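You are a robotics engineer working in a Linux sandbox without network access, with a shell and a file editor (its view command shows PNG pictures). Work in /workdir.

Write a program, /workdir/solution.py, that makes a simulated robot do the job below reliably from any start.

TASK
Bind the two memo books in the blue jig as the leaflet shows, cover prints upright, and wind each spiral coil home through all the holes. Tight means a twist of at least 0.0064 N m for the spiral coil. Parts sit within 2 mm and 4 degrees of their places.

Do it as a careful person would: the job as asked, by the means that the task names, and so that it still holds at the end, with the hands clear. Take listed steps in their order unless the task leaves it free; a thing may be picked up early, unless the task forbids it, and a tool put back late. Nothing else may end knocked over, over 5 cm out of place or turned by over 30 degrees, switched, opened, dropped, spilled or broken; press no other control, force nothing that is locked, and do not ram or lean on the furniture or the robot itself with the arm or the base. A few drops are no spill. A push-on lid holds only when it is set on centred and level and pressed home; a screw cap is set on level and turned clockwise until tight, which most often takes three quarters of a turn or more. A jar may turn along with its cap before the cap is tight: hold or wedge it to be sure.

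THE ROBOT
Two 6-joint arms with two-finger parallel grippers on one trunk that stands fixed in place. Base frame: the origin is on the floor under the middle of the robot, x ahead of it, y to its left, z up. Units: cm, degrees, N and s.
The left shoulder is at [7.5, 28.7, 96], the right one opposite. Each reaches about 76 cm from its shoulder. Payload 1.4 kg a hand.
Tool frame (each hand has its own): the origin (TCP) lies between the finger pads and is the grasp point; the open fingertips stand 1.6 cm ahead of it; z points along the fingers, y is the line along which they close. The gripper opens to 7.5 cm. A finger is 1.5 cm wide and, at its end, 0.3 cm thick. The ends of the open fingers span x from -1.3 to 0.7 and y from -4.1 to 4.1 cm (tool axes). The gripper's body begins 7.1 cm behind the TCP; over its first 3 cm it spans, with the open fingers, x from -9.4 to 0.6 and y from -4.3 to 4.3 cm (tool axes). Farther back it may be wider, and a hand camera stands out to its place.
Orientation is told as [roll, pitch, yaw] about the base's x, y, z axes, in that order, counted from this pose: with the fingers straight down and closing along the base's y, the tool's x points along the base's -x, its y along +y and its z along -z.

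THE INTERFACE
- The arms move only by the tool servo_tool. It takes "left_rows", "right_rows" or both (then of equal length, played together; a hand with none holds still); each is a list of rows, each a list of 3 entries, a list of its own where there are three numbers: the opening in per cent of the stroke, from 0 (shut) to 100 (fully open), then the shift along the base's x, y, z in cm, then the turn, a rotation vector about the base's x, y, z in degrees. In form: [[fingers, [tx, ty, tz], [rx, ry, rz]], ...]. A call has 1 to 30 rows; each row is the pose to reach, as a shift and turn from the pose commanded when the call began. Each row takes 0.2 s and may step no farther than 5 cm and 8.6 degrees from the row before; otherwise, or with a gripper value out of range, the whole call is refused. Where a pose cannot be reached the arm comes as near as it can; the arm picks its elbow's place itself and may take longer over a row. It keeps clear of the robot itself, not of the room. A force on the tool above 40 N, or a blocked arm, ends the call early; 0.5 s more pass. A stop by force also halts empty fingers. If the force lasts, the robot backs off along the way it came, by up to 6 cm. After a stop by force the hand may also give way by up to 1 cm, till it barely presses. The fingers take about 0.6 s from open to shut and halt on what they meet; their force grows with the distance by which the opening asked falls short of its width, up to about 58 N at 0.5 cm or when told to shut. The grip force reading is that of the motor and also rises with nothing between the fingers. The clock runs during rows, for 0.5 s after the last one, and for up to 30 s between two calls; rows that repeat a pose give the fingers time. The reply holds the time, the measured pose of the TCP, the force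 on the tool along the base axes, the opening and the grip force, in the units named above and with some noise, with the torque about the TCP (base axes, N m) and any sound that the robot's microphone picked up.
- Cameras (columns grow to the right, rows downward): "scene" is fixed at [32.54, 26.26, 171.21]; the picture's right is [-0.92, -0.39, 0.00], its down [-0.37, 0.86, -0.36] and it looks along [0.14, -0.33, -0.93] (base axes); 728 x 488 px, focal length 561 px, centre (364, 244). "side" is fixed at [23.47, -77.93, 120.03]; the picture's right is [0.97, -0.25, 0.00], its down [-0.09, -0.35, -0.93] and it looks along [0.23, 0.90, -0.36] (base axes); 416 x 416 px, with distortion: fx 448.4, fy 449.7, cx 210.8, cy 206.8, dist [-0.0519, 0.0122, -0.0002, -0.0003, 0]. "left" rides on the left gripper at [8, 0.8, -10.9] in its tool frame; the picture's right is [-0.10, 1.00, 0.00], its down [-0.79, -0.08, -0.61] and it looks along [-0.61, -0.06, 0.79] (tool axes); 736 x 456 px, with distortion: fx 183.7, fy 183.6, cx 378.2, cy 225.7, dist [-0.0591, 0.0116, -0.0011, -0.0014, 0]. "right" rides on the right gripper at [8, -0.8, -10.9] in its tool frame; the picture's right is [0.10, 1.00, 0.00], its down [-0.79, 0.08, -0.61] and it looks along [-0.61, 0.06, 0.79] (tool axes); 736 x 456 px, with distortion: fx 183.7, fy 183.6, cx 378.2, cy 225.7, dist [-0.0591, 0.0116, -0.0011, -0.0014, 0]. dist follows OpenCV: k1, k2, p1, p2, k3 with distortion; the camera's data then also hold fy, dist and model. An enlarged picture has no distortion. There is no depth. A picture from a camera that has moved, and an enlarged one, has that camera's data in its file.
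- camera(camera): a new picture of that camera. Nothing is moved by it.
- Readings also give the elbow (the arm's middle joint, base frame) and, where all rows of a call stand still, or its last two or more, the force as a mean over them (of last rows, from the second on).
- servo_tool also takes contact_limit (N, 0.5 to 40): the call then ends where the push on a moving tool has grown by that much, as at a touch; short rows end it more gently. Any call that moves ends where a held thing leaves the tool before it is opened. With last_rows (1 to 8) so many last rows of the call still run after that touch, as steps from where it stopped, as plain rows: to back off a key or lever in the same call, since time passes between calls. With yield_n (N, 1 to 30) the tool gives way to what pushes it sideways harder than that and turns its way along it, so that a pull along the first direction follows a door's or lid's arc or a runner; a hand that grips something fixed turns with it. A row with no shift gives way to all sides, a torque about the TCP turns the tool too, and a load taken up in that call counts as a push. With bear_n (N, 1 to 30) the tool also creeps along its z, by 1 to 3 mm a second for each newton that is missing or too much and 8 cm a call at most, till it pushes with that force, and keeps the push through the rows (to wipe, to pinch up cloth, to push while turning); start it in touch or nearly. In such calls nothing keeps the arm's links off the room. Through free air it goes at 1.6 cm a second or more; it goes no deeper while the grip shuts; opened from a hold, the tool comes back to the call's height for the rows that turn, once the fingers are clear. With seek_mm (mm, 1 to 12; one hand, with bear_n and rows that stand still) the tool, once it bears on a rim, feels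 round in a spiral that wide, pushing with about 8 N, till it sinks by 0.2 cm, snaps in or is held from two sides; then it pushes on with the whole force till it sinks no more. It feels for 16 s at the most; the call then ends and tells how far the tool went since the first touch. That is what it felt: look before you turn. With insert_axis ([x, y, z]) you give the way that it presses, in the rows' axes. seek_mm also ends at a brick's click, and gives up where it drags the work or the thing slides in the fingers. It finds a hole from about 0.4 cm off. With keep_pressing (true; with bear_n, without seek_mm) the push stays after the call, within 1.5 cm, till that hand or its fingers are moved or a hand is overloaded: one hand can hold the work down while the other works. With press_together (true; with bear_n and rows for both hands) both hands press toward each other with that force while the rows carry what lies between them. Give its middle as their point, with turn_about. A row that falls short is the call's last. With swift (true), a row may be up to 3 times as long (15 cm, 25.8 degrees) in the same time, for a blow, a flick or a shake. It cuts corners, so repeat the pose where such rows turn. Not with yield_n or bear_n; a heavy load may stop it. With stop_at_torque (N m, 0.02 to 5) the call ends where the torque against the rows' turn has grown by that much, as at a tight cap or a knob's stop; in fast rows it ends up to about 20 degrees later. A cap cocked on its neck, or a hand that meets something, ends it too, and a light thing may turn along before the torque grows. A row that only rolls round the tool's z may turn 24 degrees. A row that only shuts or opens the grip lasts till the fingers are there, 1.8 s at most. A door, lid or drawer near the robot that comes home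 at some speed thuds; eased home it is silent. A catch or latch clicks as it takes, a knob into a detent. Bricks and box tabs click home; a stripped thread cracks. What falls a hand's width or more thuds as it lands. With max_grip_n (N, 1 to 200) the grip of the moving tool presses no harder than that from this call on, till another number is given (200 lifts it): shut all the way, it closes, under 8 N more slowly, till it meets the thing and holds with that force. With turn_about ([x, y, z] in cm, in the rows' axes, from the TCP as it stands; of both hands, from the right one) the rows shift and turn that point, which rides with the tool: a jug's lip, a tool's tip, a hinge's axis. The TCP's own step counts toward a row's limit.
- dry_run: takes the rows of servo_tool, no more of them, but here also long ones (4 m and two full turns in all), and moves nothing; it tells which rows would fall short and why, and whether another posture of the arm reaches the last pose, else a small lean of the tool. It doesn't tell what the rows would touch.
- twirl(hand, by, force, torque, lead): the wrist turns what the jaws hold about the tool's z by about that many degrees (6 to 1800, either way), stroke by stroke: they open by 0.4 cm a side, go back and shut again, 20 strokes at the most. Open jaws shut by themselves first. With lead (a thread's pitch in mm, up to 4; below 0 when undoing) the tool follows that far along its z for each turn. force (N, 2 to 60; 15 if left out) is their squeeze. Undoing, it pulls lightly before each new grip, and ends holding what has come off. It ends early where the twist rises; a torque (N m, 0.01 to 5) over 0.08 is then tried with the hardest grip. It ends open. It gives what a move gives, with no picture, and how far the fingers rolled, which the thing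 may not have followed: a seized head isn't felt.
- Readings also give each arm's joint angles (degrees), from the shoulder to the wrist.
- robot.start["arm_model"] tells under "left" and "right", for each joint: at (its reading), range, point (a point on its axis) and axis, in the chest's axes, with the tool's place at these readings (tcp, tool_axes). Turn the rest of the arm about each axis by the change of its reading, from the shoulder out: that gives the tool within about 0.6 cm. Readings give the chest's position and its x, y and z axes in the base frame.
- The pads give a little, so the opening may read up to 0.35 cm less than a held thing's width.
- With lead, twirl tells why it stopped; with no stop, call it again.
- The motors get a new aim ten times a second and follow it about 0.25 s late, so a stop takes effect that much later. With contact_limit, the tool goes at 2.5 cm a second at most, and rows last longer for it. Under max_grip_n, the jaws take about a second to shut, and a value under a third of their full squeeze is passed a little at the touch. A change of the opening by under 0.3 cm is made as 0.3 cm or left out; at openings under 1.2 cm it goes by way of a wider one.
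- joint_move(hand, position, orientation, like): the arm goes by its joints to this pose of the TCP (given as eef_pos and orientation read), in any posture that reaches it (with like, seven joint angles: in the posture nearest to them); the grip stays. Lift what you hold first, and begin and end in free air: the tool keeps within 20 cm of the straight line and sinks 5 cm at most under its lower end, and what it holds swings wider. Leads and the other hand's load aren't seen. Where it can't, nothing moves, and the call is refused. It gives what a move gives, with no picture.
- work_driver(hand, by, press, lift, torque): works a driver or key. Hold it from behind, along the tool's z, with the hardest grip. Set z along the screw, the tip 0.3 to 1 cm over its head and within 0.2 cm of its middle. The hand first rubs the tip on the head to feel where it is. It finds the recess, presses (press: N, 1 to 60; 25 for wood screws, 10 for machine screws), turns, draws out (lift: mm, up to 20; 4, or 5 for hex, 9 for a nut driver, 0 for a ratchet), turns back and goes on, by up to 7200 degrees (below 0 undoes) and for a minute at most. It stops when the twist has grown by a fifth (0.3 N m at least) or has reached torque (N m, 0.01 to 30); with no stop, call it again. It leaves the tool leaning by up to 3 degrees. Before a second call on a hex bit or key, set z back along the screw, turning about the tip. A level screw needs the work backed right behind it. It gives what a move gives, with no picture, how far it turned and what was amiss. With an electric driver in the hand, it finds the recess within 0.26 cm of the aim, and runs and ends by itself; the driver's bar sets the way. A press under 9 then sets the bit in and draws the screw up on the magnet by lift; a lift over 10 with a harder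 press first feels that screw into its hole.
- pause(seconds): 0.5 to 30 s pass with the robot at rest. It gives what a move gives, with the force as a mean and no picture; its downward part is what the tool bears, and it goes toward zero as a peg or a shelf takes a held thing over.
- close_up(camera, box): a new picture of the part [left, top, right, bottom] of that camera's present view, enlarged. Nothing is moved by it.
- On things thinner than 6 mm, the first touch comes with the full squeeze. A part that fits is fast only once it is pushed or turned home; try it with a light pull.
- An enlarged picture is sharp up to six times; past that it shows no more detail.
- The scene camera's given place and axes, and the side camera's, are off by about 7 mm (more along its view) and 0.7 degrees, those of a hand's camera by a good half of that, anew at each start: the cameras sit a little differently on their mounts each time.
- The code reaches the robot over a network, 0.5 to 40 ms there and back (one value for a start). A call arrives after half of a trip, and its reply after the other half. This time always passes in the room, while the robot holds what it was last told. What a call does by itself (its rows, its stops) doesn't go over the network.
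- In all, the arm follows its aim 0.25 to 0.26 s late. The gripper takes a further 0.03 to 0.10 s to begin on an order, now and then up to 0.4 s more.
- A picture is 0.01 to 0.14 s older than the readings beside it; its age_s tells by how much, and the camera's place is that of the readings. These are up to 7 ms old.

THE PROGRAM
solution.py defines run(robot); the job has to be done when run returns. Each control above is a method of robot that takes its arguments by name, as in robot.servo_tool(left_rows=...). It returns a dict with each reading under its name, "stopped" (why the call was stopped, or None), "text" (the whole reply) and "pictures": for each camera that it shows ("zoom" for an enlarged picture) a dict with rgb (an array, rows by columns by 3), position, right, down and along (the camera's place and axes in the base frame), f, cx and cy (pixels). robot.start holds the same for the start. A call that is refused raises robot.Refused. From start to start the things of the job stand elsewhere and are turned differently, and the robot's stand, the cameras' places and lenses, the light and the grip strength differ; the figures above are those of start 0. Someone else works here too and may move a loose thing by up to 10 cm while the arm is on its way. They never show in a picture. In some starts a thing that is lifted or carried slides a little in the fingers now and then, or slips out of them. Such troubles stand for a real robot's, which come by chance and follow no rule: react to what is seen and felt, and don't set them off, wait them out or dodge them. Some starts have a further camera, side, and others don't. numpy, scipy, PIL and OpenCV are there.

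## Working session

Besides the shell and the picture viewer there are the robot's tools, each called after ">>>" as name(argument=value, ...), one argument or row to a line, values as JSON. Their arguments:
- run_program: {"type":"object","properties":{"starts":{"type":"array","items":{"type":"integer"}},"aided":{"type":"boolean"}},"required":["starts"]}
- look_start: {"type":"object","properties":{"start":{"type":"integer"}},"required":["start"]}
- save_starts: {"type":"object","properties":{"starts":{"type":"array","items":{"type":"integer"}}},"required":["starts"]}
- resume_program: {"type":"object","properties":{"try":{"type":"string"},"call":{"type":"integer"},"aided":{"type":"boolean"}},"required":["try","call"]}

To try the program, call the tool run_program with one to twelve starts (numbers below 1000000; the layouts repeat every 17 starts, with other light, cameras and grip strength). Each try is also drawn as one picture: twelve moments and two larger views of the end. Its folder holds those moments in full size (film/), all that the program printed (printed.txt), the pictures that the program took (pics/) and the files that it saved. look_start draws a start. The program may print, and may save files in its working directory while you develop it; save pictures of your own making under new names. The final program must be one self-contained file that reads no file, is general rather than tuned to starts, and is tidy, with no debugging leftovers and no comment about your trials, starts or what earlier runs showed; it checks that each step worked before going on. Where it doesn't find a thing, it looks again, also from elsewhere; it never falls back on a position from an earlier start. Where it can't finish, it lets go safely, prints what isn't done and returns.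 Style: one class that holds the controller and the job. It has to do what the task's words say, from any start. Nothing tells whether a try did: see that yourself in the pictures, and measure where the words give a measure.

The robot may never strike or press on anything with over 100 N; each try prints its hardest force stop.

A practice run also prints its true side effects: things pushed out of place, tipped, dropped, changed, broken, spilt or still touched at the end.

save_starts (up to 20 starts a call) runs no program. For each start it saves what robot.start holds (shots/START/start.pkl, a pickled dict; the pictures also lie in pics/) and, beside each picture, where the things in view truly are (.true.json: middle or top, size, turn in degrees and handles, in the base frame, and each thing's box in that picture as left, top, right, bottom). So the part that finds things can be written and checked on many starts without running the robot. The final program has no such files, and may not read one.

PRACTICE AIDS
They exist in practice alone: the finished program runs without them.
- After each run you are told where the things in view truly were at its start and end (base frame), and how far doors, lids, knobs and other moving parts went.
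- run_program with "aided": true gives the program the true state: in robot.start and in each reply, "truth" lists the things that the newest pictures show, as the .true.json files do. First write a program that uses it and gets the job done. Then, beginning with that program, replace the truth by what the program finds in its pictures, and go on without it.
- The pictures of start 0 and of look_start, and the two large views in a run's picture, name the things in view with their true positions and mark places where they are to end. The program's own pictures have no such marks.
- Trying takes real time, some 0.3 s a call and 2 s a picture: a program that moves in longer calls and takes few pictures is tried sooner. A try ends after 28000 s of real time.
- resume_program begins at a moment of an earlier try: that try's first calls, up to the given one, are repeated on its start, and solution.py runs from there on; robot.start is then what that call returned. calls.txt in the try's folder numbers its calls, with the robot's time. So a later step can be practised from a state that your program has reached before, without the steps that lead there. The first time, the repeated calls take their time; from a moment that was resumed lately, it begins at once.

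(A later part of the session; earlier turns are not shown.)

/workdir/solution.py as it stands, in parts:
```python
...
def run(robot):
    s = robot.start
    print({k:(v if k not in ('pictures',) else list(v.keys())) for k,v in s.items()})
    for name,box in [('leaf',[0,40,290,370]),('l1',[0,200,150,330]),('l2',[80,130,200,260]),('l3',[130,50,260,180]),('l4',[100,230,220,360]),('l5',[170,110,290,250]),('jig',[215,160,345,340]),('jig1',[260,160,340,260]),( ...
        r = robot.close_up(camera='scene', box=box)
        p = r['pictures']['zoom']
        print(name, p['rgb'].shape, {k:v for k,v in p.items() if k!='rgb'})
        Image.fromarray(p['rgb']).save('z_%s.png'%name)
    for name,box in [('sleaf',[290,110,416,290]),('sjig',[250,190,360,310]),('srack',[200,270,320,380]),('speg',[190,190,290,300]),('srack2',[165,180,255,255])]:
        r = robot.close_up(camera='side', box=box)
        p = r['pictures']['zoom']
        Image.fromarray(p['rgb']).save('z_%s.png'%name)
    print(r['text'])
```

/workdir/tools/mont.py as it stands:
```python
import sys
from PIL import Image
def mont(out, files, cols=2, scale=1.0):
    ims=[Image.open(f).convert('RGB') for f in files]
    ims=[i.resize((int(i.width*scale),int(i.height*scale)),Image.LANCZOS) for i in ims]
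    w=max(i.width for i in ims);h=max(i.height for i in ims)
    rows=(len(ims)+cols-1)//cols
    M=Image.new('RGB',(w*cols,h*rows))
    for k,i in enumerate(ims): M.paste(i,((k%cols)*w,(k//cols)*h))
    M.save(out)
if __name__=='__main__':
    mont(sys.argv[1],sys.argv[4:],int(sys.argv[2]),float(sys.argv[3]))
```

View /workdir/v/a.png

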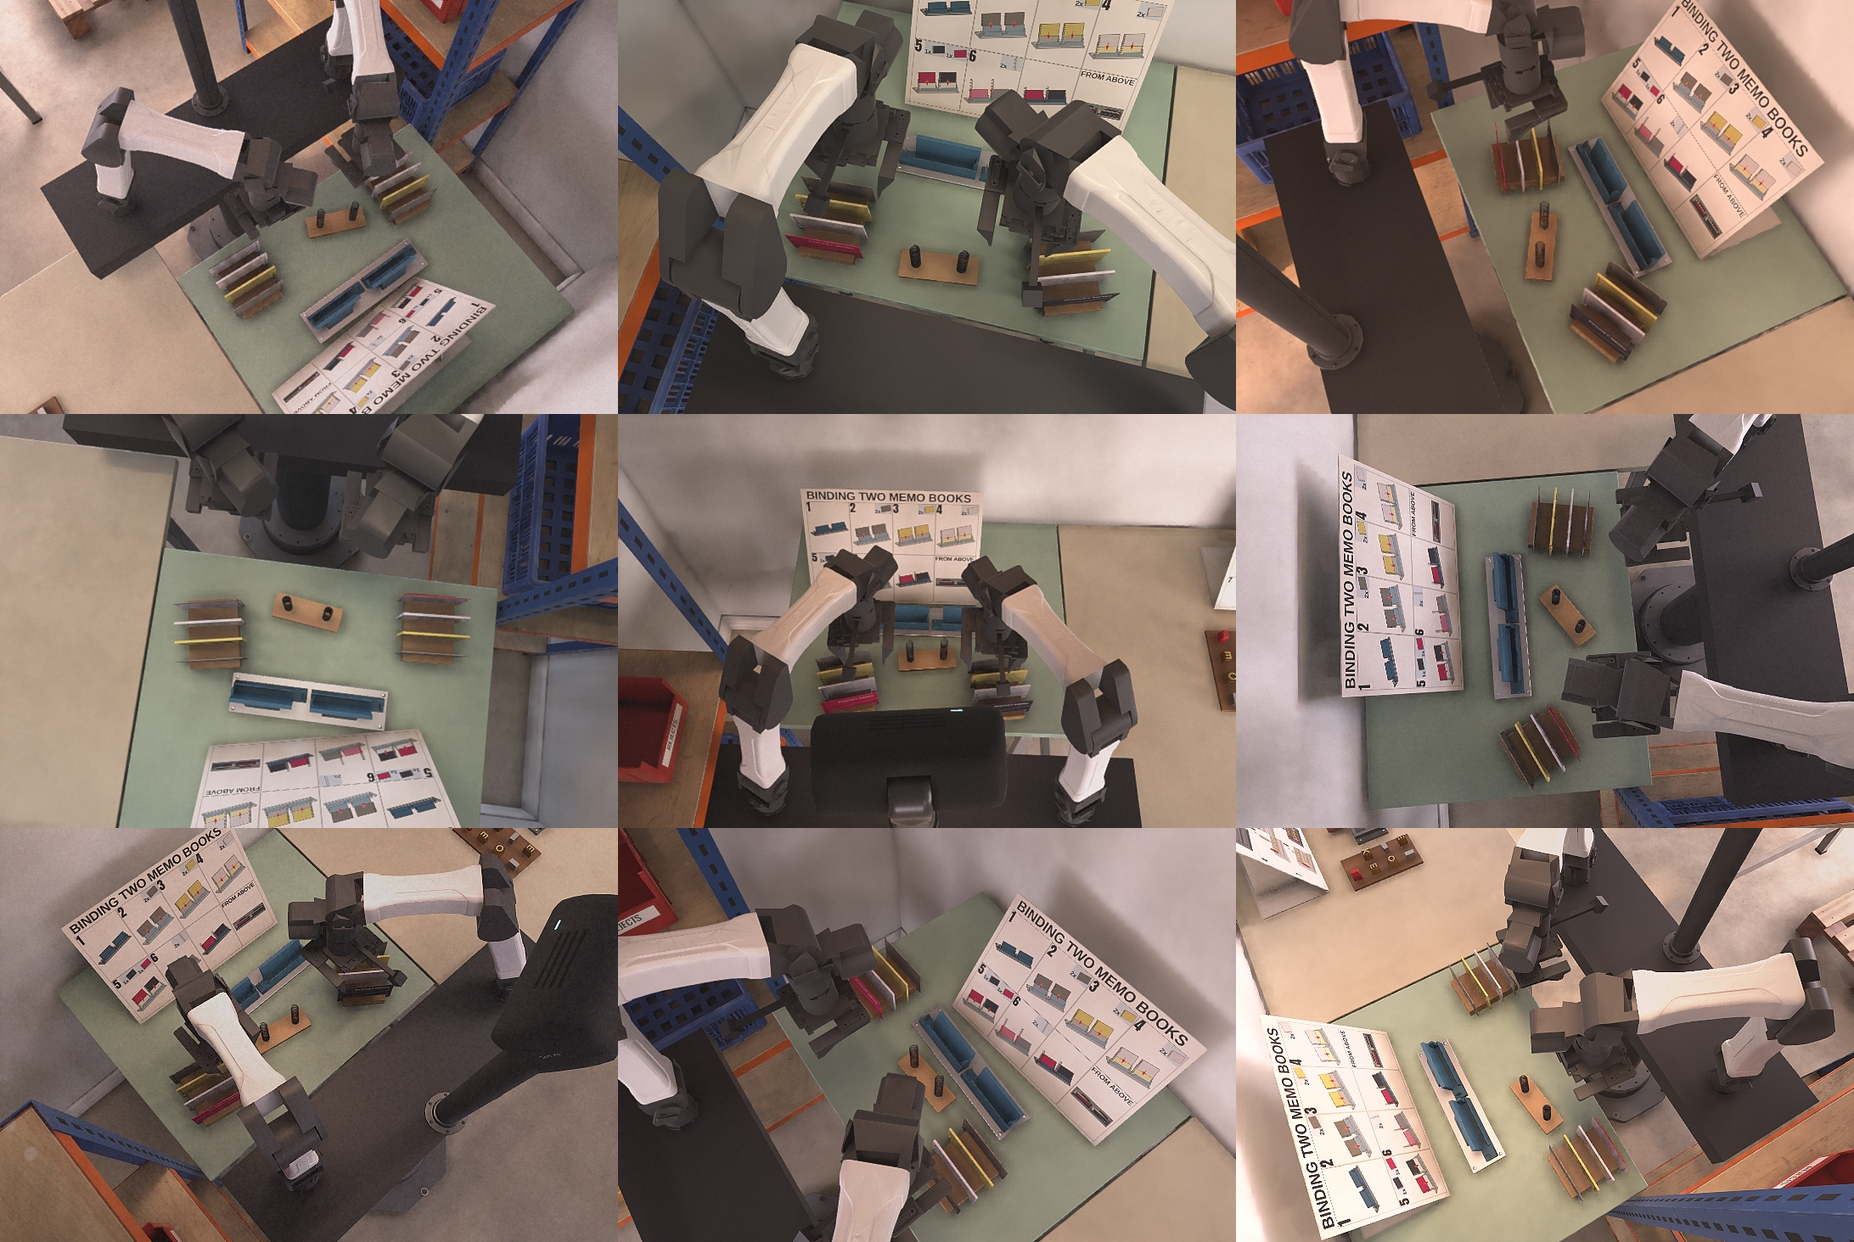

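View /workdir/v/b.png

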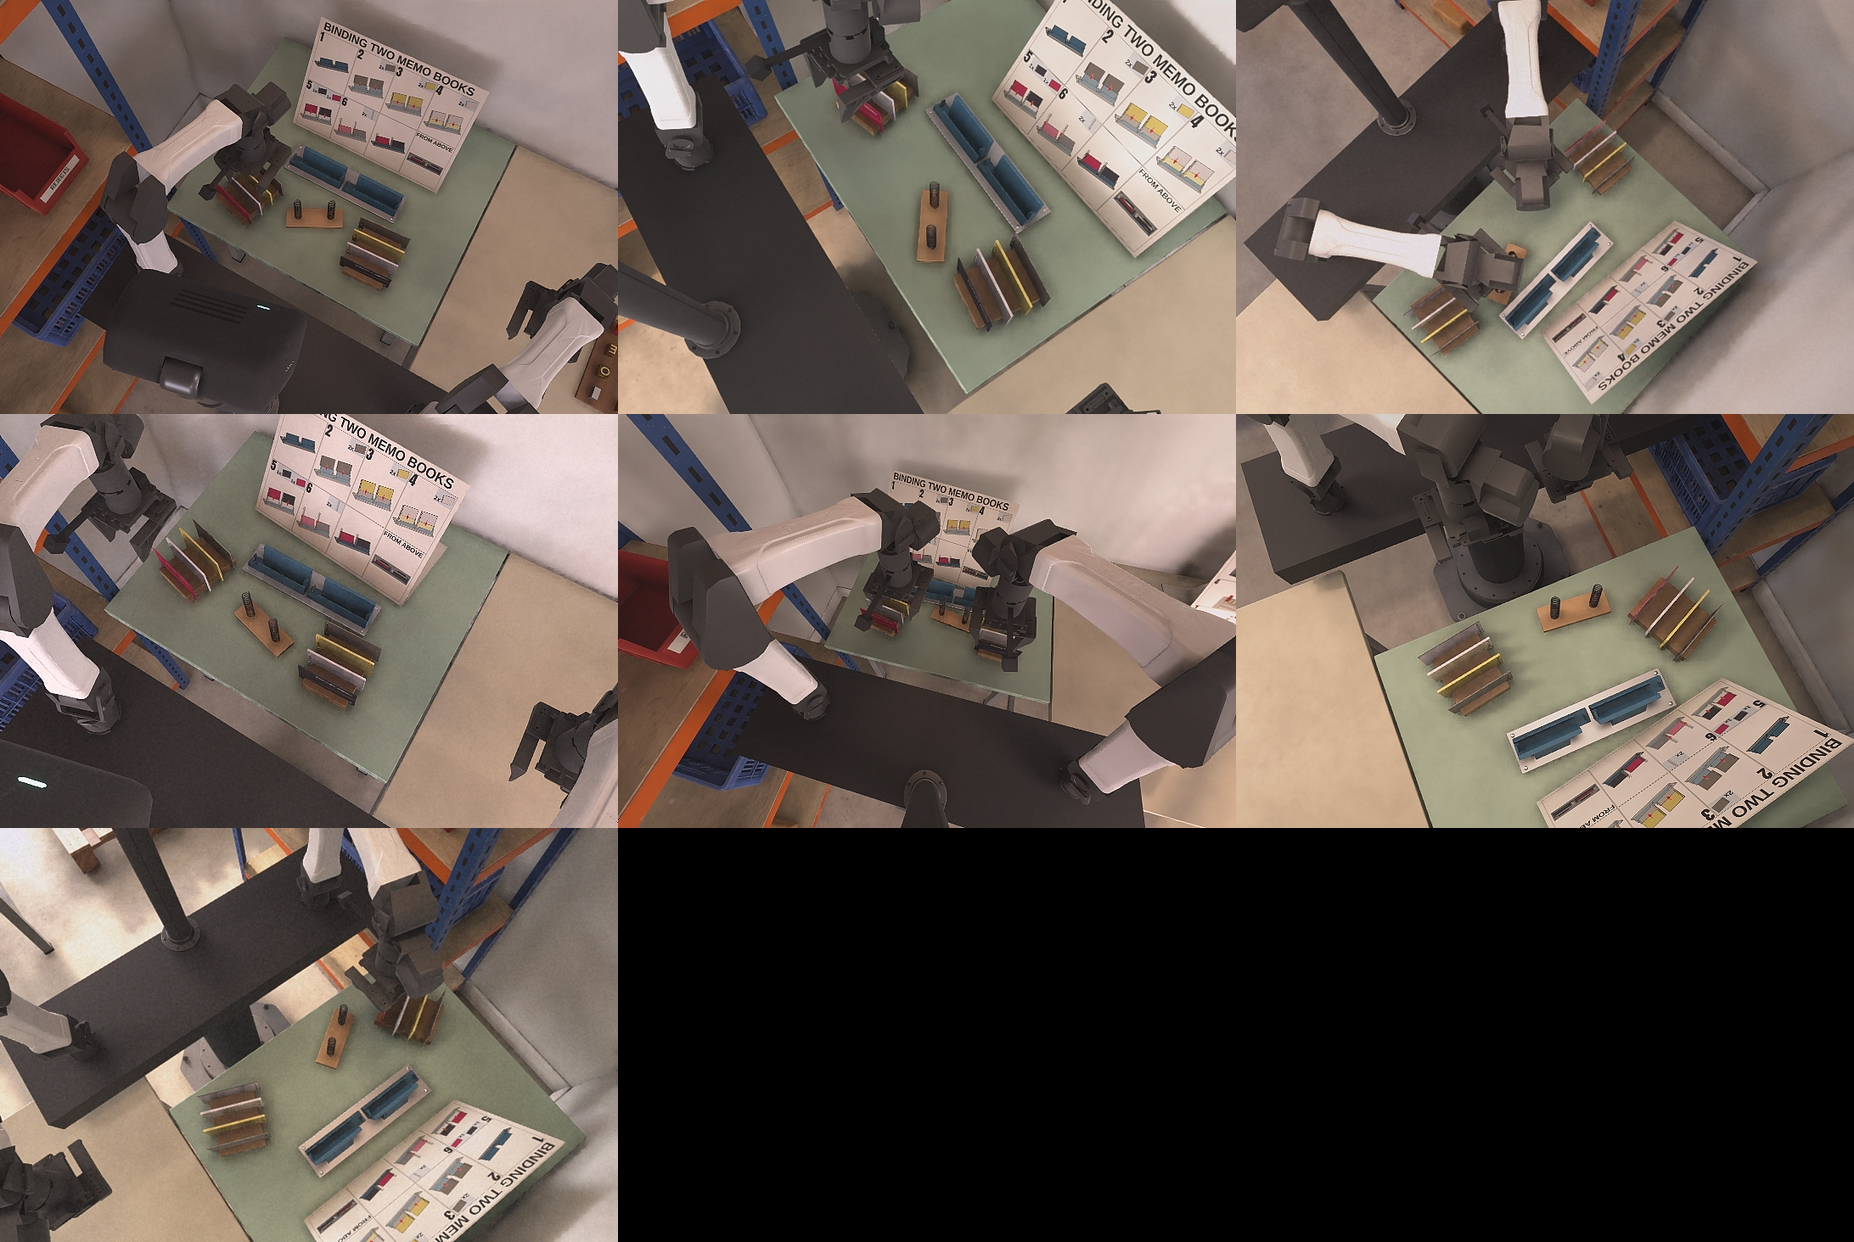

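```bash
cd /workdir; cat > tools/kin.py <<'EOF'
import numpy as np, pickle
from scipy.spatial.transform import Rotation as Rot
from scipy.optimize import least_squares
def load(s): return pickle.load(open(f'/workdir/shots/{s}/start.pkl','rb'))
R0=np.diag([-1.,1,-1])
def rot(v): return Rot.from_rotvec(v,degrees=True).as_matrix()
def rpy2R(o): return Rot.from_euler('xyz',o,degrees=True).as_matrix()@R0
def R2rpy(R): return Rot.from_matrix(R@R0.T).as_euler('xyz',degrees=True)
class Arm:
    def __init__(s,start,hand):
        m=start['arm_model'][hand]; idx=[0,1,3,4,5,6]
        s.c=np.array(start['chest position'])
        s.at=np.array(m['at'])[idx]; s.rng=np.array(m['range'])[idx]
        s.pt=np.array(m['point'])[idx]+s.c; s.ax=np.array(m['axis'])[idx]
        s.ax/=np.linalg.norm(s.ax,axis=1)[:,None]
        s.tcp=np.array(m['tcp'])+s.c; s.R=np.array(m['tool_axes']).T
    def fk(s,q,full=False):
        R=np.eye(3);t=np.zeros(3);P=[];A=[]
        for i in range(6):
            P.append(R@s.pt[i]+t);A.append(R@s.ax[i])
            a=np.radians(q[i]-s.at[i]);k=s.ax[i];K=np.array([[0,-k[2],k[1]],[k[2],0,-k[0]],[-k[1],k[0],0]])
            Ri=np.eye(3)+np.sin(a)*K+(1-np.cos(a))*K@K
            t=R@(s.pt[i]-Ri@s.pt[i])+t;R=R@Ri
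        if full: return R@s.tcp+t,R@s.R,np.array(P),np.array(A)
        return R@s.tcp+t,R@s.R
    def ik(s,p,R,q0=None,it=60):
        q=np.array(s.at if q0 is None else q0,float)
        for _ in range(it):
            pp,RR,P,A=s.fk(q,True)
            e=np.r_[p-pp,15*Rot.from_matrix(R@RR.T).as_rotvec()]
            if np.linalg.norm(e)<1e-3:break
            J=np.c_[np.cross(A,pp-P),15*A].T
            dq=np.linalg.solve(J.T@J+0.5*np.eye(6),J.T@e)
            dq*=min(1,0.3/np.abs(dq).max())
            q=np.clip(q+np.degrees(dq),s.rng[:,0],s.rng[:,1])
        return q,np.linalg.norm(e)
if __name__=='__main__':
    d=load(0);a=Arm(d,'left')
    np.set_printoptions(precision=2,suppress=True)
    for q in ([0,0,90,0,90,0],[0,0,90,90,90,0],[0,90,175,0,90,0],[0,90,90,0,90,0],[0,0,90,0,120,0],[0,0,90,0,90,30]):
        p,R,P,A=a.fk(q,True);print(q,p,R.T.tolist().__repr__()[:0],np.round(R.T,2).tolist(),np.round(P,2).tolist(),np.round(A,2).tolist())
    a=Arm(d,'right')
    for q in ([0,0,90,0,90,0],[0,0,90,0,120,0],[0,0,90,0,90,30]):
        p,R,P,A=a.fk(q,True);print(q,p,R.T.tolist().__repr__()[:0],np.round(R.T,2).tolist(),np.round(P,2).tolist(),np.round(A,2).tolist())
    print(rpy2R(d['left_orientation']).T)
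EOF
python3 tools/kin.py
python3 - <<'EOF'
import sys; sys.path.insert(0,'tools')
from kin import *
import cv2
ims=[]
for s in range(17):
    d=load(s);p=d['pictures']['scene']
    X,Y=np.meshgrid(np.arange(85,15,-.2),np.arange(50,-40,-.2),indexing='ij')
    P=np.stack([X,Y,np.full_like(X,74.6)],-1)-p['position']
    z=P@p['along'];u=P@p['right']/z*p['f']+p['cx'];v=P@p['down']/z*p['f']+p['cy']
    im=cv2.remap(p['rgb'],u.astype('f4'),v.astype('f4'),cv2.INTER_LINEAR)
    for x in range(20,85,10): cv2.line(im,(0,int((85-x)*5)),(12,int((85-x)*5)),(255,0,0));cv2.putText(im,str(x),(12,int((85-x)*5)+4),0,.4,(255,0,0))
    for y in range(-30,50,10): cv2.line(im,(int((50-y)*5),338),(int((50-y)*5),350),(255,0,0));cv2.putText(im,str(y),(int((50-y)*5)-8,335),0,.4,(255,0,0))
    cv2.putText(im,str(s),(400,20),0,.7,(255,255,0),2)
    ims.append(im)
    r,g,b=[im[...,i].astype(float) for i in range(3)]
    m=((b>r*1.3)&(g>r*1.15)&(b>g)&(X>40)&(X<70)&(Y<35)&(Y>-25))
    pts=np.c_[X[m],Y[m]];c=pts.mean(0);w,V=np.linalg.eigh(np.cov(pts.T));print(s,c.round(1),np.degrees(np.arctan(V[0,1]/V[1,1])).round(1),m.sum())
ims+=[ims[0]*0]*3
cv2.imwrite('v/a.png',np.vstack([np.hstack(ims[i:i+4]) for i in range(0,20,4)])[...,::-1])
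EOF
```

```text
[0, 0, 90, 0, 90, 0] [ 56.55  30.01 124.  ]  [[-0.0, -0.0, -1.0], [0.0, 1.0, -0.0], [1.0, -0.0, -0.0]] [[6.01, 30.01, 91.91], [8.0, 30.01, 96.0], [8.01, 30.01, 122.4], [32.51, 30.01, 128.4], [39.92, 30.01, 132.35], [43.44, 30.01, 128.4]] [[0.0, 0.0, -1.0], [-0.0, 1.0, 0.0], [-0.0, 1.0, -0.0], [-0.0, 1.0, 0.0], [0.0, 0.0, 1.0], [-1.0, 0.0, 0.0]]
[0, 0, 90, 90, 90, 0] [ 28.11  30.01 104.37]  [[-1.0, -0.0, 0.0], [-0.0, 1.0, -0.0], [-0.0, -0.0, -1.0]] [[6.01, 30.01, 91.91], [8.0, 30.01, 96.0], [8.01, 30.01, 122.4], [32.51, 30.01, 128.4], [36.46, 30.01, 121.0], [32.51, 30.01, 117.47]] [[0.0, 0.0, -1.0], [-0.0, 1.0, 0.0], [-0.0, 1.0, -0.0], [-0.0, 1.0, 0.0], [1.0, 0.0, -0.0], [0.0, 0.0, 1.0]]
[0, 90, 175, 0, 90, 0] [-13.8   30.01  90.17]  [[-0.09, -0.0, 1.0], [-0.0, 1.0, 0.0], [-1.0, -0.0, -0.09]] [[6.01, 30.01, 91.91], [8.0, 30.01, 96.0], [34.41, 30.01, 95.99], [10.53, 30.01, 87.88], [3.49, 30.01, 83.3], [-0.36, 30.01, 86.93]] [[0.0, 0.0, -1.0], [-0.0, 1.0, 0.0], [-0.0, 1.0, 0.0], [-0.0, 1.0, 0.0], [0.09, 0.0, -1.0], [1.0, 0.0, 0.09]]
[0, 90, 90, 0, 90, 0] [36.01 30.01 47.46]  [[-1.0, -0.0, 0.0], [-0.0, 1.0, -0.0], [-0.0, -0.0, -1.0]] [[6.01, 30.01, 91.91], [8.0, 30.01, 96.0], [34.41, 30.01, 95.99], [40.41, 30.01, 71.5], [44.36, 30.01, 64.09], [40.41, 30.01, 60.57]] [[0.0, 0.0, -1.0], [-0.0, 1.0, 0.0], [-0.0, 1.0, 0.0], [-0.0, 1.0, 0.0], [1.0, 0.0, -0.0], [0.0, 0.0, 1.0]]
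[0, 0, 90, 0, 120, 0] [ 54.32  38.33 124.  ]  [[-0.0, -0.0, -1.0], [-0.5, 0.87, -0.0], [0.87, 0.5, -0.0]] [[6.01, 30.01, 91.91], [8.0, 30.01, 96.0], [8.01, 30.01, 122.4], [32.51, 30.01, 128.4], [39.92, 30.01, 132.35], [42.97, 31.77, 128.4]] [[0.0, 0.0, -1.0], [-0.0, 1.0, 0.0], [-0.0, 1.0, -0.0], [-0.0, 1.0, 0.0], [0.0, 0.0, 1.0], [-0.87, -0.5, 0.0]]
[0, 0, 90, 0, 90, 30] [ 56.55  27.81 124.59]  [[-0.0, -0.5, -0.87], [0.0, 0.87, -0.5], [1.0, -0.0, -0.0]] [[6.01, 30.01, 91.91], [8.0, 30.01, 96.0], [8.01, 30.01, 122.4], [32.51, 30.01, 128.4], [39.92, 30.01, 132.35], [43.44, 30.01, 128.4]] [[0.0, 0.0, -1.0], [-0.0, 1.0, 0.0], [-0.0, 1.0, -0.0], [-0.0, 1.0, 0.0], [0.0, 0.0, 1.0], [-1.0, 0.0, 0.0]]
[0, 0, 90, 0, 90, 0] [ 56.54 -29.99 124.01]  [[0.0, 0.0, -1.0], [-0.0, 1.0, 0.0], [1.0, 0.0, 0.0]] [[6.01, -29.99, 91.91], [8.01, -29.99, 96.0], [8.01, -29.99, 122.4], [32.51, -29.99, 128.41], [39.9, -29.99, 132.35], [43.44, -29.99, 128.41]] [[0.0, 0.0, 1.0], [-0.0, 1.0, 0.0], [-0.0, 1.0, -0.0], [-0.0, 1.0, -0.0], [0.0, 0.0, -1.0], [1.0, 0.0, 0.0]]
[0, 0, 90, 0, 120, 0] [ 54.31 -38.31 124.01]  [[0.0, 0.0, -1.0], [0.5, 0.87, 0.0], [0.87, -0.5, 0.0]] [[6.01, -29.99, 91.91], [8.01, -29.99, 96.0], [8.01, -29.99, 122.4], [32.51, -29.99, 128.41], [39.9, -29.99, 132.35], [42.96, -31.76, 128.41]] [[0.0, 0.0, 1.0], [-0.0, 1.0, 0.0], [-0.0, 1.0, -0.0], [-0.0, 1.0, -0.0], [0.0, 0.0, -1.0], [0.87, -0.5, 0.0]]
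[0, 0, 90, 0, 90, 30] [ 56.54 -27.79 124.6 ]  [[0.0, 0.5, -0.87], [-0.0, 0.87, 0.5], [1.0, 0.0, 0.0]] [[6.01, -29.99, 91.91], [8.01, -29.99, 96.0], [8.01, -29.99, 122.4], [32.51, -29.99, 128.41], [39.9, -29.99, 132.35], [43.44, -29.99, 128.41]] [[0.0, 0.0, 1.0], [-0.0, 1.0, 0.0], [-0.0, 1.0, -0.0], [-0.0, 1.0, -0.0], [0.0, 0.0, -1.0], [1.0, 0.0, 0.0]]
[[-1.    0.01  0.  ]
 [ 0.01  1.   -0.01]
 [-0.   -0.01 -1.  ]]
0 [61.3 -3. ] -1.4 3989
1 [53.1  3.2] 5.8 1469
2 [48.  14.9] -15.6 2235
3 [53.8 12.9] -0.2 529
4 [61.3  8. ] -0.7 2868
5 [53.5  1.3] 1.0 2033
6 [56.1  3.8] -0.8 2269
7 [49.3  4.6] -2.2 2547
8 [56.1  8.1] -0.7 3291
9 [56.7  1.3] 0.3 1281
10 [51.8  8. ] -0.6 3744
11 [54.3  5.3] -0.9 3856
12 [46.9 -0.9] 17.5 2194
13 [52.6 13.5] -1.5 3217
14 [53.2  7.8] -2.8 1614
15 [61.2 -0. ] -1.1 1940
16 [52.5  9.5] -0.1 1507
```

View /workdir/v/a.png

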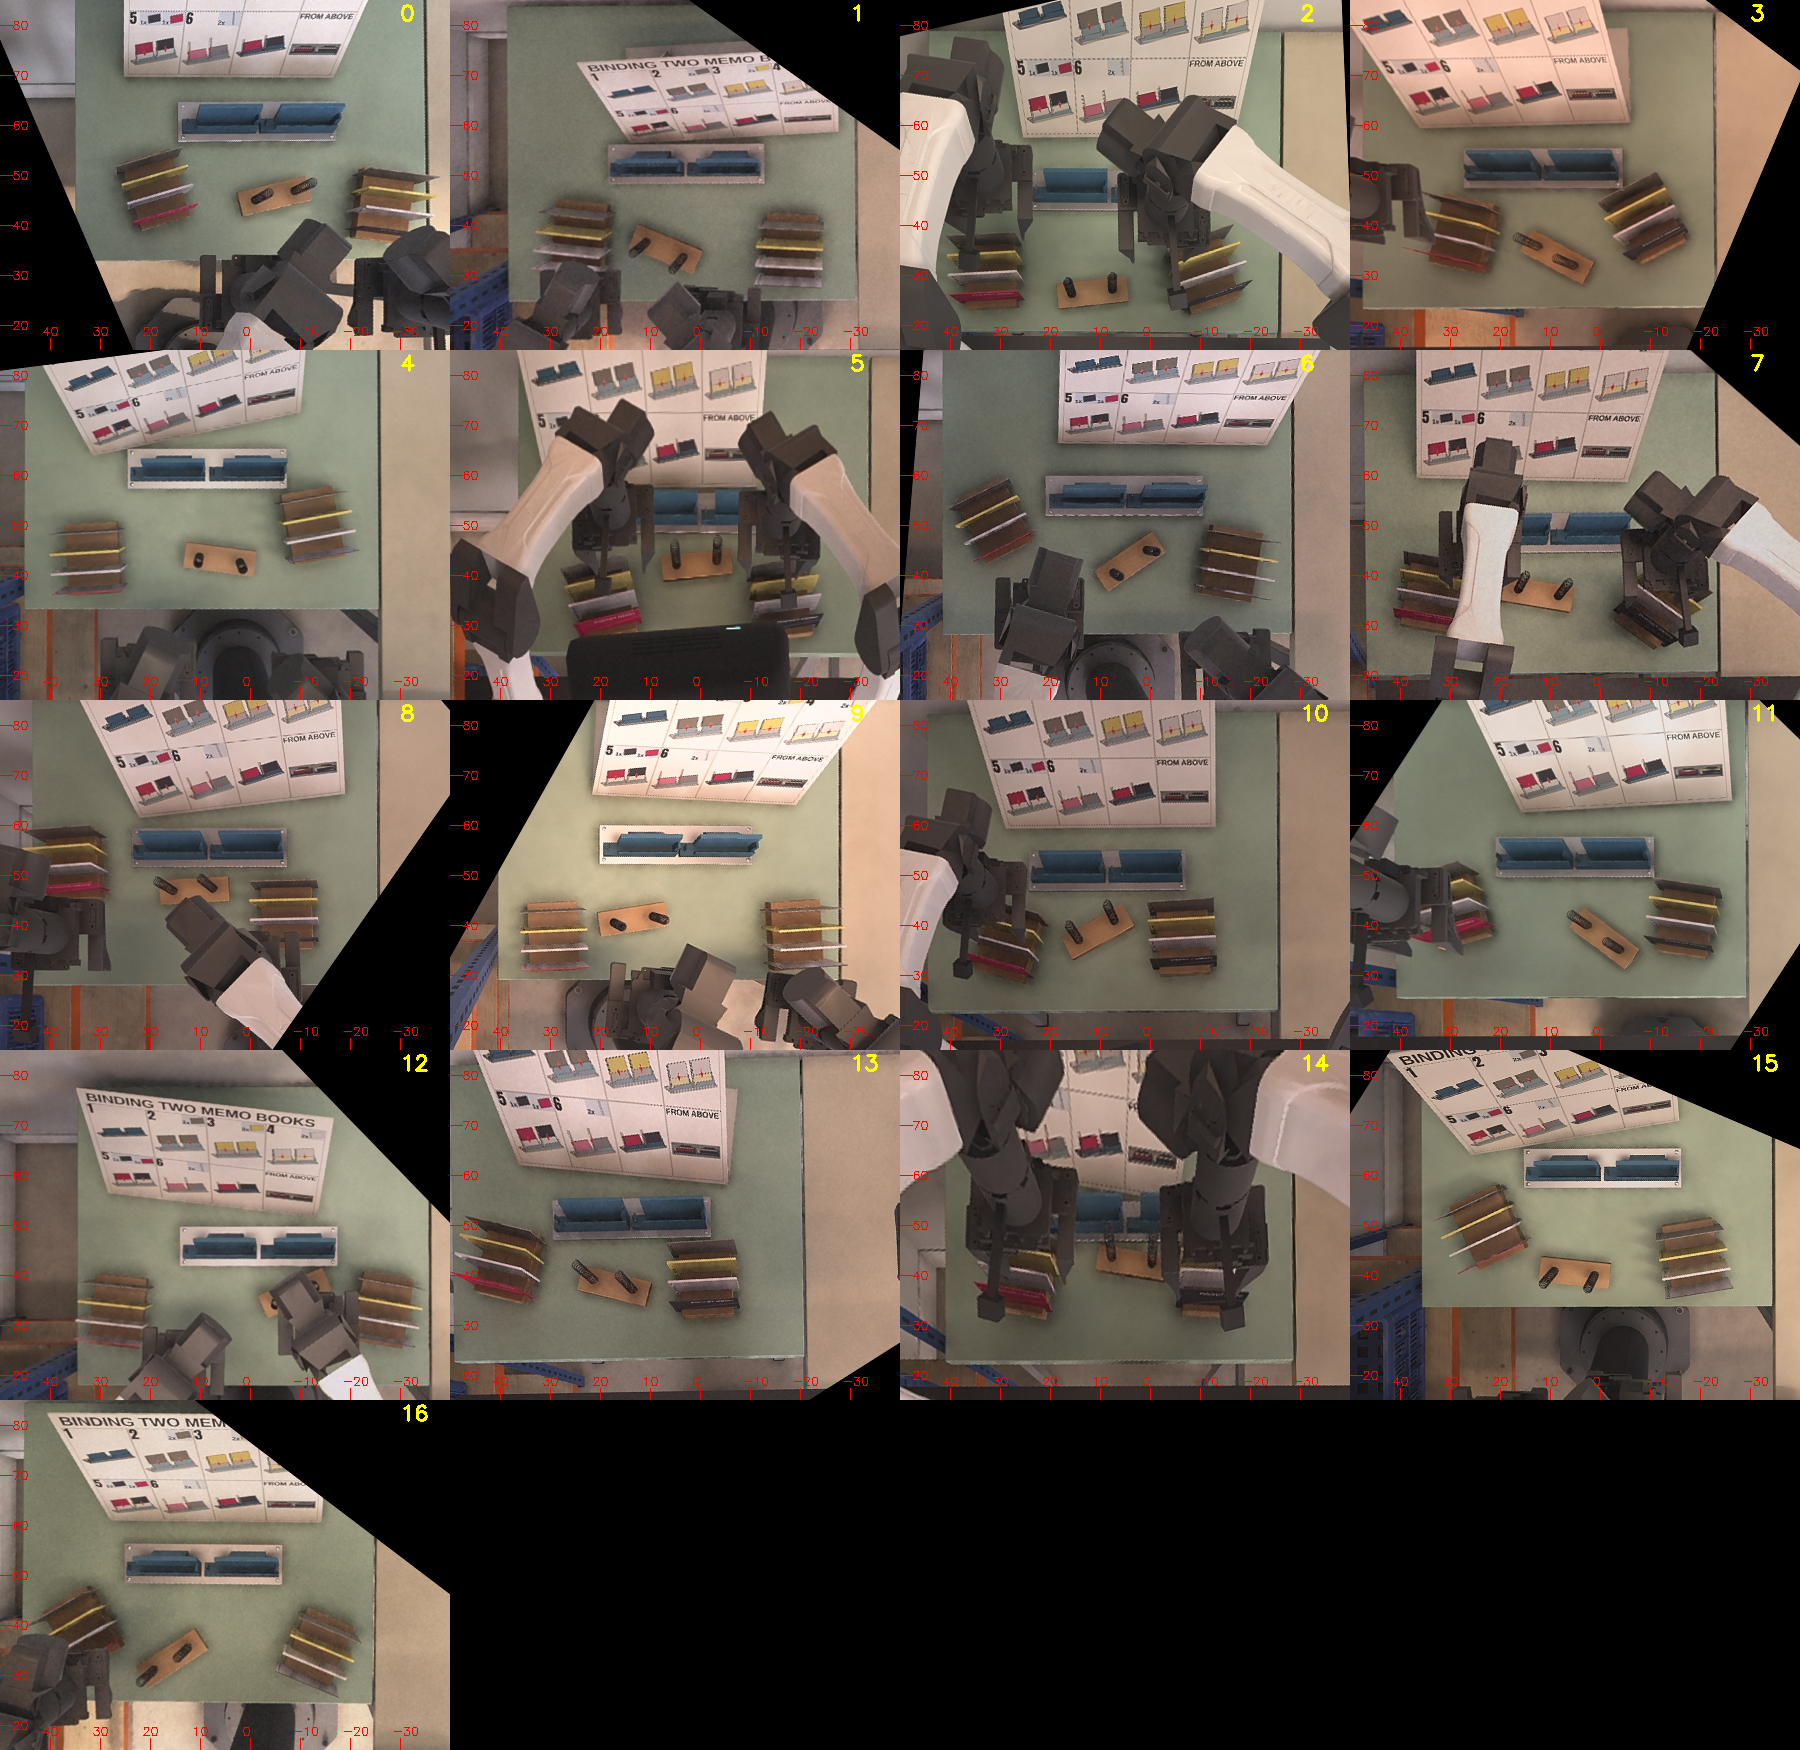

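```bash
cd /workdir; cat > tools/dev.py <<'EOF'
import numpy as np, pickle, sys
from scipy.spatial.transform import Rotation as Rot
from PIL import Image
np.set_printoptions(precision=2,suppress=True,linewidth=200)
R0=np.diag([-1.,1,-1])
def rot(v): return Rot.from_rotvec(v,degrees=True).as_matrix()
def rv(R): return Rot.from_matrix(R).as_rotvec(degrees=True)
def rpy2R(o): return Rot.from_euler('xyz',o,degrees=True).as_matrix()@R0
def R2rpy(R): return Rot.from_matrix(R@R0.T).as_euler('xyz',degrees=True)
class Dev:
    def __init__(s,robot):
        s.r=robot;s.st=dict(robot.start);s.grip={h:min(100,s.st[h+'_opening']/7.5*100) for h in('left','right')};s.n=0
    def up(s,o):
        s.st.update({k:v for k,v in o.items() if k!='pictures'});return o
    def pose(s,h): return np.array(s.st[h+'_eef_pos']),rpy2R(s.st[h+'_orientation'])
    def rel(s,h,d=(0,0,0),w=(0,0,0),grip=None,step=3.,astep=7.,hold=1,**kw):
        d=np.array(d,float);w=np.array(w,float)
        if grip is not None:s.grip[h]=grip
        n=int(max(1,np.ceil(np.linalg.norm(d)/step),np.ceil(np.linalg.norm(w)/astep)))
        k=int(np.ceil(n/(30-hold)));n=int(np.ceil(n/k))
        for j in range(k):
            rows=[[s.grip[h],list(d/k*(i+1)/n),list(w/k*(i+1)/n)] for i in range(n)]
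            rows+=[rows[-1]]*hold
            o=s.up(s.r.servo_tool(**{h+'_rows':rows},**kw))
            if o['stopped']: print('STOP',o['stopped']);break
        return o
    def go(s,h,p,R=None,it=1,**kw):
        for _ in range(it):
            p0,Rc=s.pose(h)
            if R is None:R=Rc
            o=s.rel(h,np.array(p)-p0,rv(R@Rc.T),**kw)
            p1,R1=s.pose(h)
            print('go',h,np.array(p),'err',p1-p,rv(R1@R.T),'q',s.st[h+'_joint angles'],'F',s.st[h+'_ft_force'],'t',s.st['time'])
        return o
    def pic(s,cam,name,box=None):
        o=s.r.camera(camera=cam) if box is None else s.r.close_up(camera=cam,box=[float(b) for b in box])
        s.up(o)
        p=o['pictures'][cam if box is None else 'zoom'];p=dict(p)
        p['st']={k:v for k,v in s.st.items() if k not in('pictures','text')}
        Image.fromarray(p['rgb']).save(name+'.png');pickle.dump(p,open(name+'.pkl','wb'))
        return p
    def zoom(s,cam,full,name,pt,half):
        d=np.array(pt)-full['position'];z=d@full['along']
        u=d@full['right']/z*full['f']+full['cx'];v=d@full['down']/z*full['f']+full['cy']
        H,W=full['rgb'].shape[:2];hv=half/z*full['f'];hu=hv*W/H
        return s.pic(cam,name,[max(0,u-hu),max(0,v-hv),min(W,u+hu),min(H,v+hv)])
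EOF
cat > solution.py <<'EOF'
import sys; sys.path.insert(0,'/workdir/tools')
from dev import *
def run(robot):
    d=Dev(robot)
    o=d.go('right',[28,-25,100],rpy2R([0,0,0]),it=2)
    print(o['text']); print(o.keys())
    d.go('left',[38,14,92],rpy2R([0,0,0]),it=3)
    d.pic('left','a0')
    d.go('left',[40,14,86],rpy2R([0,0,0]),it=2)
    d.pic('left','a1')
    d.pic('left','a2',[250,120,506,280])
    d.go('left',[40,14,92],rpy2R([0,0,0]))
    d.go('left',[45,16,90],rpy2R([0,0,-90]),it=2)
    d.pic('left','a3')
    d.go('left',[45.5,16,84],rpy2R([0,0,-90]),it=2)
    d.pic('left','a4')
    d.pic('left','a5',[250,120,506,280])
    d.go('right',[36,-8,94],rpy2R([0,-20,30]),it=1)
    d.pic('right','a6')
    d.pic('scene','a7')
    d.pic('side','a8')
    d.rel('left',grip=5,hold=4)
    d.pic('left','a9')
    print(d.st['text'])
EOF
```

```text
(no output)
```

>>> run_program(
  starts=[2],
)

```text
start 2: the program ran to its end; ended at 24 s after 24 calls; force stops 0; side effects: none; picture: runs/003_start2/film.png
truly, at the start (base frame, cm): back board middle [35.5, 33.0, 78.4], turned -87.0 degrees; squared block middle [31.9, 32.8, 78.4], turned -87.0 degrees; ruled block middle [28.3, 32.6, 78.4], turned -87.0 degrees; front cover middle [24.7, 32.4, 78.4], turned -87.0 degrees; back board middle [35.5, -7.5, 78.4], turned -71.0 degrees; squared block middle [32.1, -8.6, 78.4], turned -71.0 degrees; ruled block middle [28.7, -9.8, 78.4], turned -71.0 degrees; front cover middle [25.3, -11.0, 78.4], turned -71.0 degrees; spiral coil middle [26.1, 16.6, 80.1], turned -83.0 degrees; spiral coil middle [27.0, 8.7, 80.1], turned -83.0 degrees; sheet rack middle [30.1, 32.7, 75.3], turned -87.0 degrees; sheet rack middle [30.4, -9.2, 75.3], turned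 -71.0 degrees; peg board middle [26.6, 12.7, 76.1], turned -83.0 degrees; leaflet middle [67.2, 5.8, 87.3], turned -89.0 degrees
truly, at the end (base frame, cm): back board middle [35.5, 33.0, 78.4], turned -87.0 degrees; squared block middle [31.9, 32.8, 78.4], turned -87.0 degrees; ruled block middle [28.3, 32.6, 78.4], turned -87.0 degrees; front cover middle [24.7, 32.4, 78.4], turned -87.0 degrees; back board middle [35.5, -7.5, 78.4], turned -71.0 degrees; squared block middle [32.1, -8.6, 78.4], turned -71.0 degrees; ruled block middle [28.7, -9.8, 78.4], turned -71.0 degrees; front cover middle [25.3, -11.0, 78.4], turned -71.0 degrees; spiral coil middle [26.1, 16.6, 80.1], turned -83.0 degrees; spiral coil middle [27.0, 8.7, 80.1], turned -83.0 degrees; sheet rack middle [30.4, -9.2, 75.3], turned -71.0 degrees; peg board middle [26.6, 12.7, 76.1], turned -83.0 degrees; leaflet middle [67.2, 5.8, 87.3], turned -89.0 degrees; sheet rack middle [30.1, 32.7, 75.3], turned -87.0 degrees
: [-0.02, 0.0, -0.02]
left_opening: 7.49
left_gripper_force: 0.0
left_joint angles: [8.5, 3.1, 0.0, 101.3, 75.5, 90.5, 8.1]
left_elbow: [9.39, 29.5, 122.39]
right_eef_pos: [28.1, -25.04, 100.1]
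right_orientation: [-0.2, -0.2, 0.1]
right_ft_force: [3.4, 1.8, 1.4]
right_wrist_torque: [-0.07, -0.04, -0.04]
right_opening: 7.49
right_gripper_force: 0.0
right_joint angles: [10.7, -0.6, 0.0, 100.4, 80.0, 90.2, 10.6]
right_elbow: [7.7, -29.69, 122.39]
right joints allow a turn about the tool's z of: [110.0, -140.0]
chest position: [-0.01, -0.0, 96.0]
chest axes: [[1.0, 0.0, 0.0], [0.0, 1.0, 0.0], [0.0, 0.0, 1.0]]
dict_keys(['stopped', 'text', 'time', 'left_eef_pos', 'left_orientation', 'left_ft_force', 'left_wrist_torque', 'left_opening', 'left_gripper_force', 'left_joint angles', 'left_elbow', 'right_eef_pos', 'right_orientation', 'right_ft_force', 'right_wrist_torque', 'right_opening', 'right_gripper_force', 'right_joint angles', 'right_elbow', "right joints allow a turn about the tool's z of", 'chest position', 'chest axes', 'pictures'])
go left [38 14 92] err [-0.26  0.29  0.22] [ 0.3 -0.1 -0.6] q [23.7, 28.0, 0.0, 82.7, 69.3, 90.3, 23.0] F [-4.2, 2.6, -1.3] t 5.5
go left [38 14 92] err [0.1  0.14 0.14] [-0.  -0.3 -0.1] q [23.6, 28.6, 0.0, 81.9, 69.2, 90.1, 23.4] F [-6.0, 3.0, -1.4] t 6.4
go left [38 14 92] err [0.07 0.   0.15] [ 0.  -0.3  0. ] q [23.7, 28.6, 0.0, 81.9, 69.2, 90.1, 23.7] F [-3.0, 1.7, -0.5] t 7.3
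go left [40 14 86] err [ 0.17 -0.55  0.24] [-0.1 -0.4  0.4] q [23.2, 36.1, 0.0, 83.9, 59.6, 90.0, 23.6] F [-0.2, -0.4, 1.9] t 8.9
go left [40 14 86] err [ 0.23 -0.07  0.06] [-0.1 -0.3  0.8] q [22.5, 36.1, 0.0, 84.3, 59.3, 90.0, 23.3] F [0.7, -1.0, 1.6] t 9.9
go left [40 14 92] err [-0.45  0.2  -1.97] [0.7  2.3  0.09] q [22.5, 35.0, 0.0, 77.3, 70.0, 89.8, 22.6] F [-1.3, 0.0, -1.9] t 11.6
go left [45 16 90] err [ 0.51 -0.04  1.61] [-0.9 -0.1  0.6] q [24.7, 38.0, 0.0, 68.3, 73.3, 89.3, -64.7] F [1.8, -0.2, 1.1] t 14.9
go left [45 16 90] err [-0.4   0.26 -0.59] [ 0.1  1.7 -0.3] q [24.9, 38.1, 0.0, 73.2, 70.3, 89.4, -65.3] F [4.0, -0.9, 0.9] t 15.9
go left [45.5 16.  84. ] err [ 0.24 -0.37  0.84] [-0.9  -1.1  -0.39] q [25.2, 40.5, 0.0, 79.7, 58.4, 89.7, -65.3] F [-0.3, -0.8, 2.1] t 17.3
go left [45.5 16.  84. ] err [ 0.11 -0.15  0.27] [-0.3 -0.8 -0.4] q [25.1, 40.9, 0.0, 80.4, 57.8, 90.0, -65.3] F [0.1, 0.7, 2.1] t 18.2
go right [36 -8 94] err [-1.16 -0.25  0.12] [0.2  1.73 0.16] q [36.7, 12.3, 0.0, 99.5, 49.6, 91.1, 6.5] F [-2.9, -3.5, -1.2] t 20.9
taken
```

```bash
cd /workdir/runs/003_start2; head -3 printed.txt; python3 ../../tools/mont.py ../../v/a.png 2 1 a0.png a1.png a2.png a4.png a5.png a6.png a8.png a9.png
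```

```text
go right [ 28 -25 100] err [ 0.44  0.   -0.19] [-0.6 -0.3 -0.6] q [10.8, 0.0, 0.0, 100.4, 79.4, 90.6, 11.4] F [3.3, 1.4, 0.4] t 2.6
go right [ 28 -25 100] err [ 0.1  -0.04  0.1 ] [-0.2 -0.2  0.1] q [10.7, -0.6, 0.0, 100.4, 80.0, 90.2, 10.6] F [3.4, 1.8, 1.4] t 3.5
time: 3.5
```

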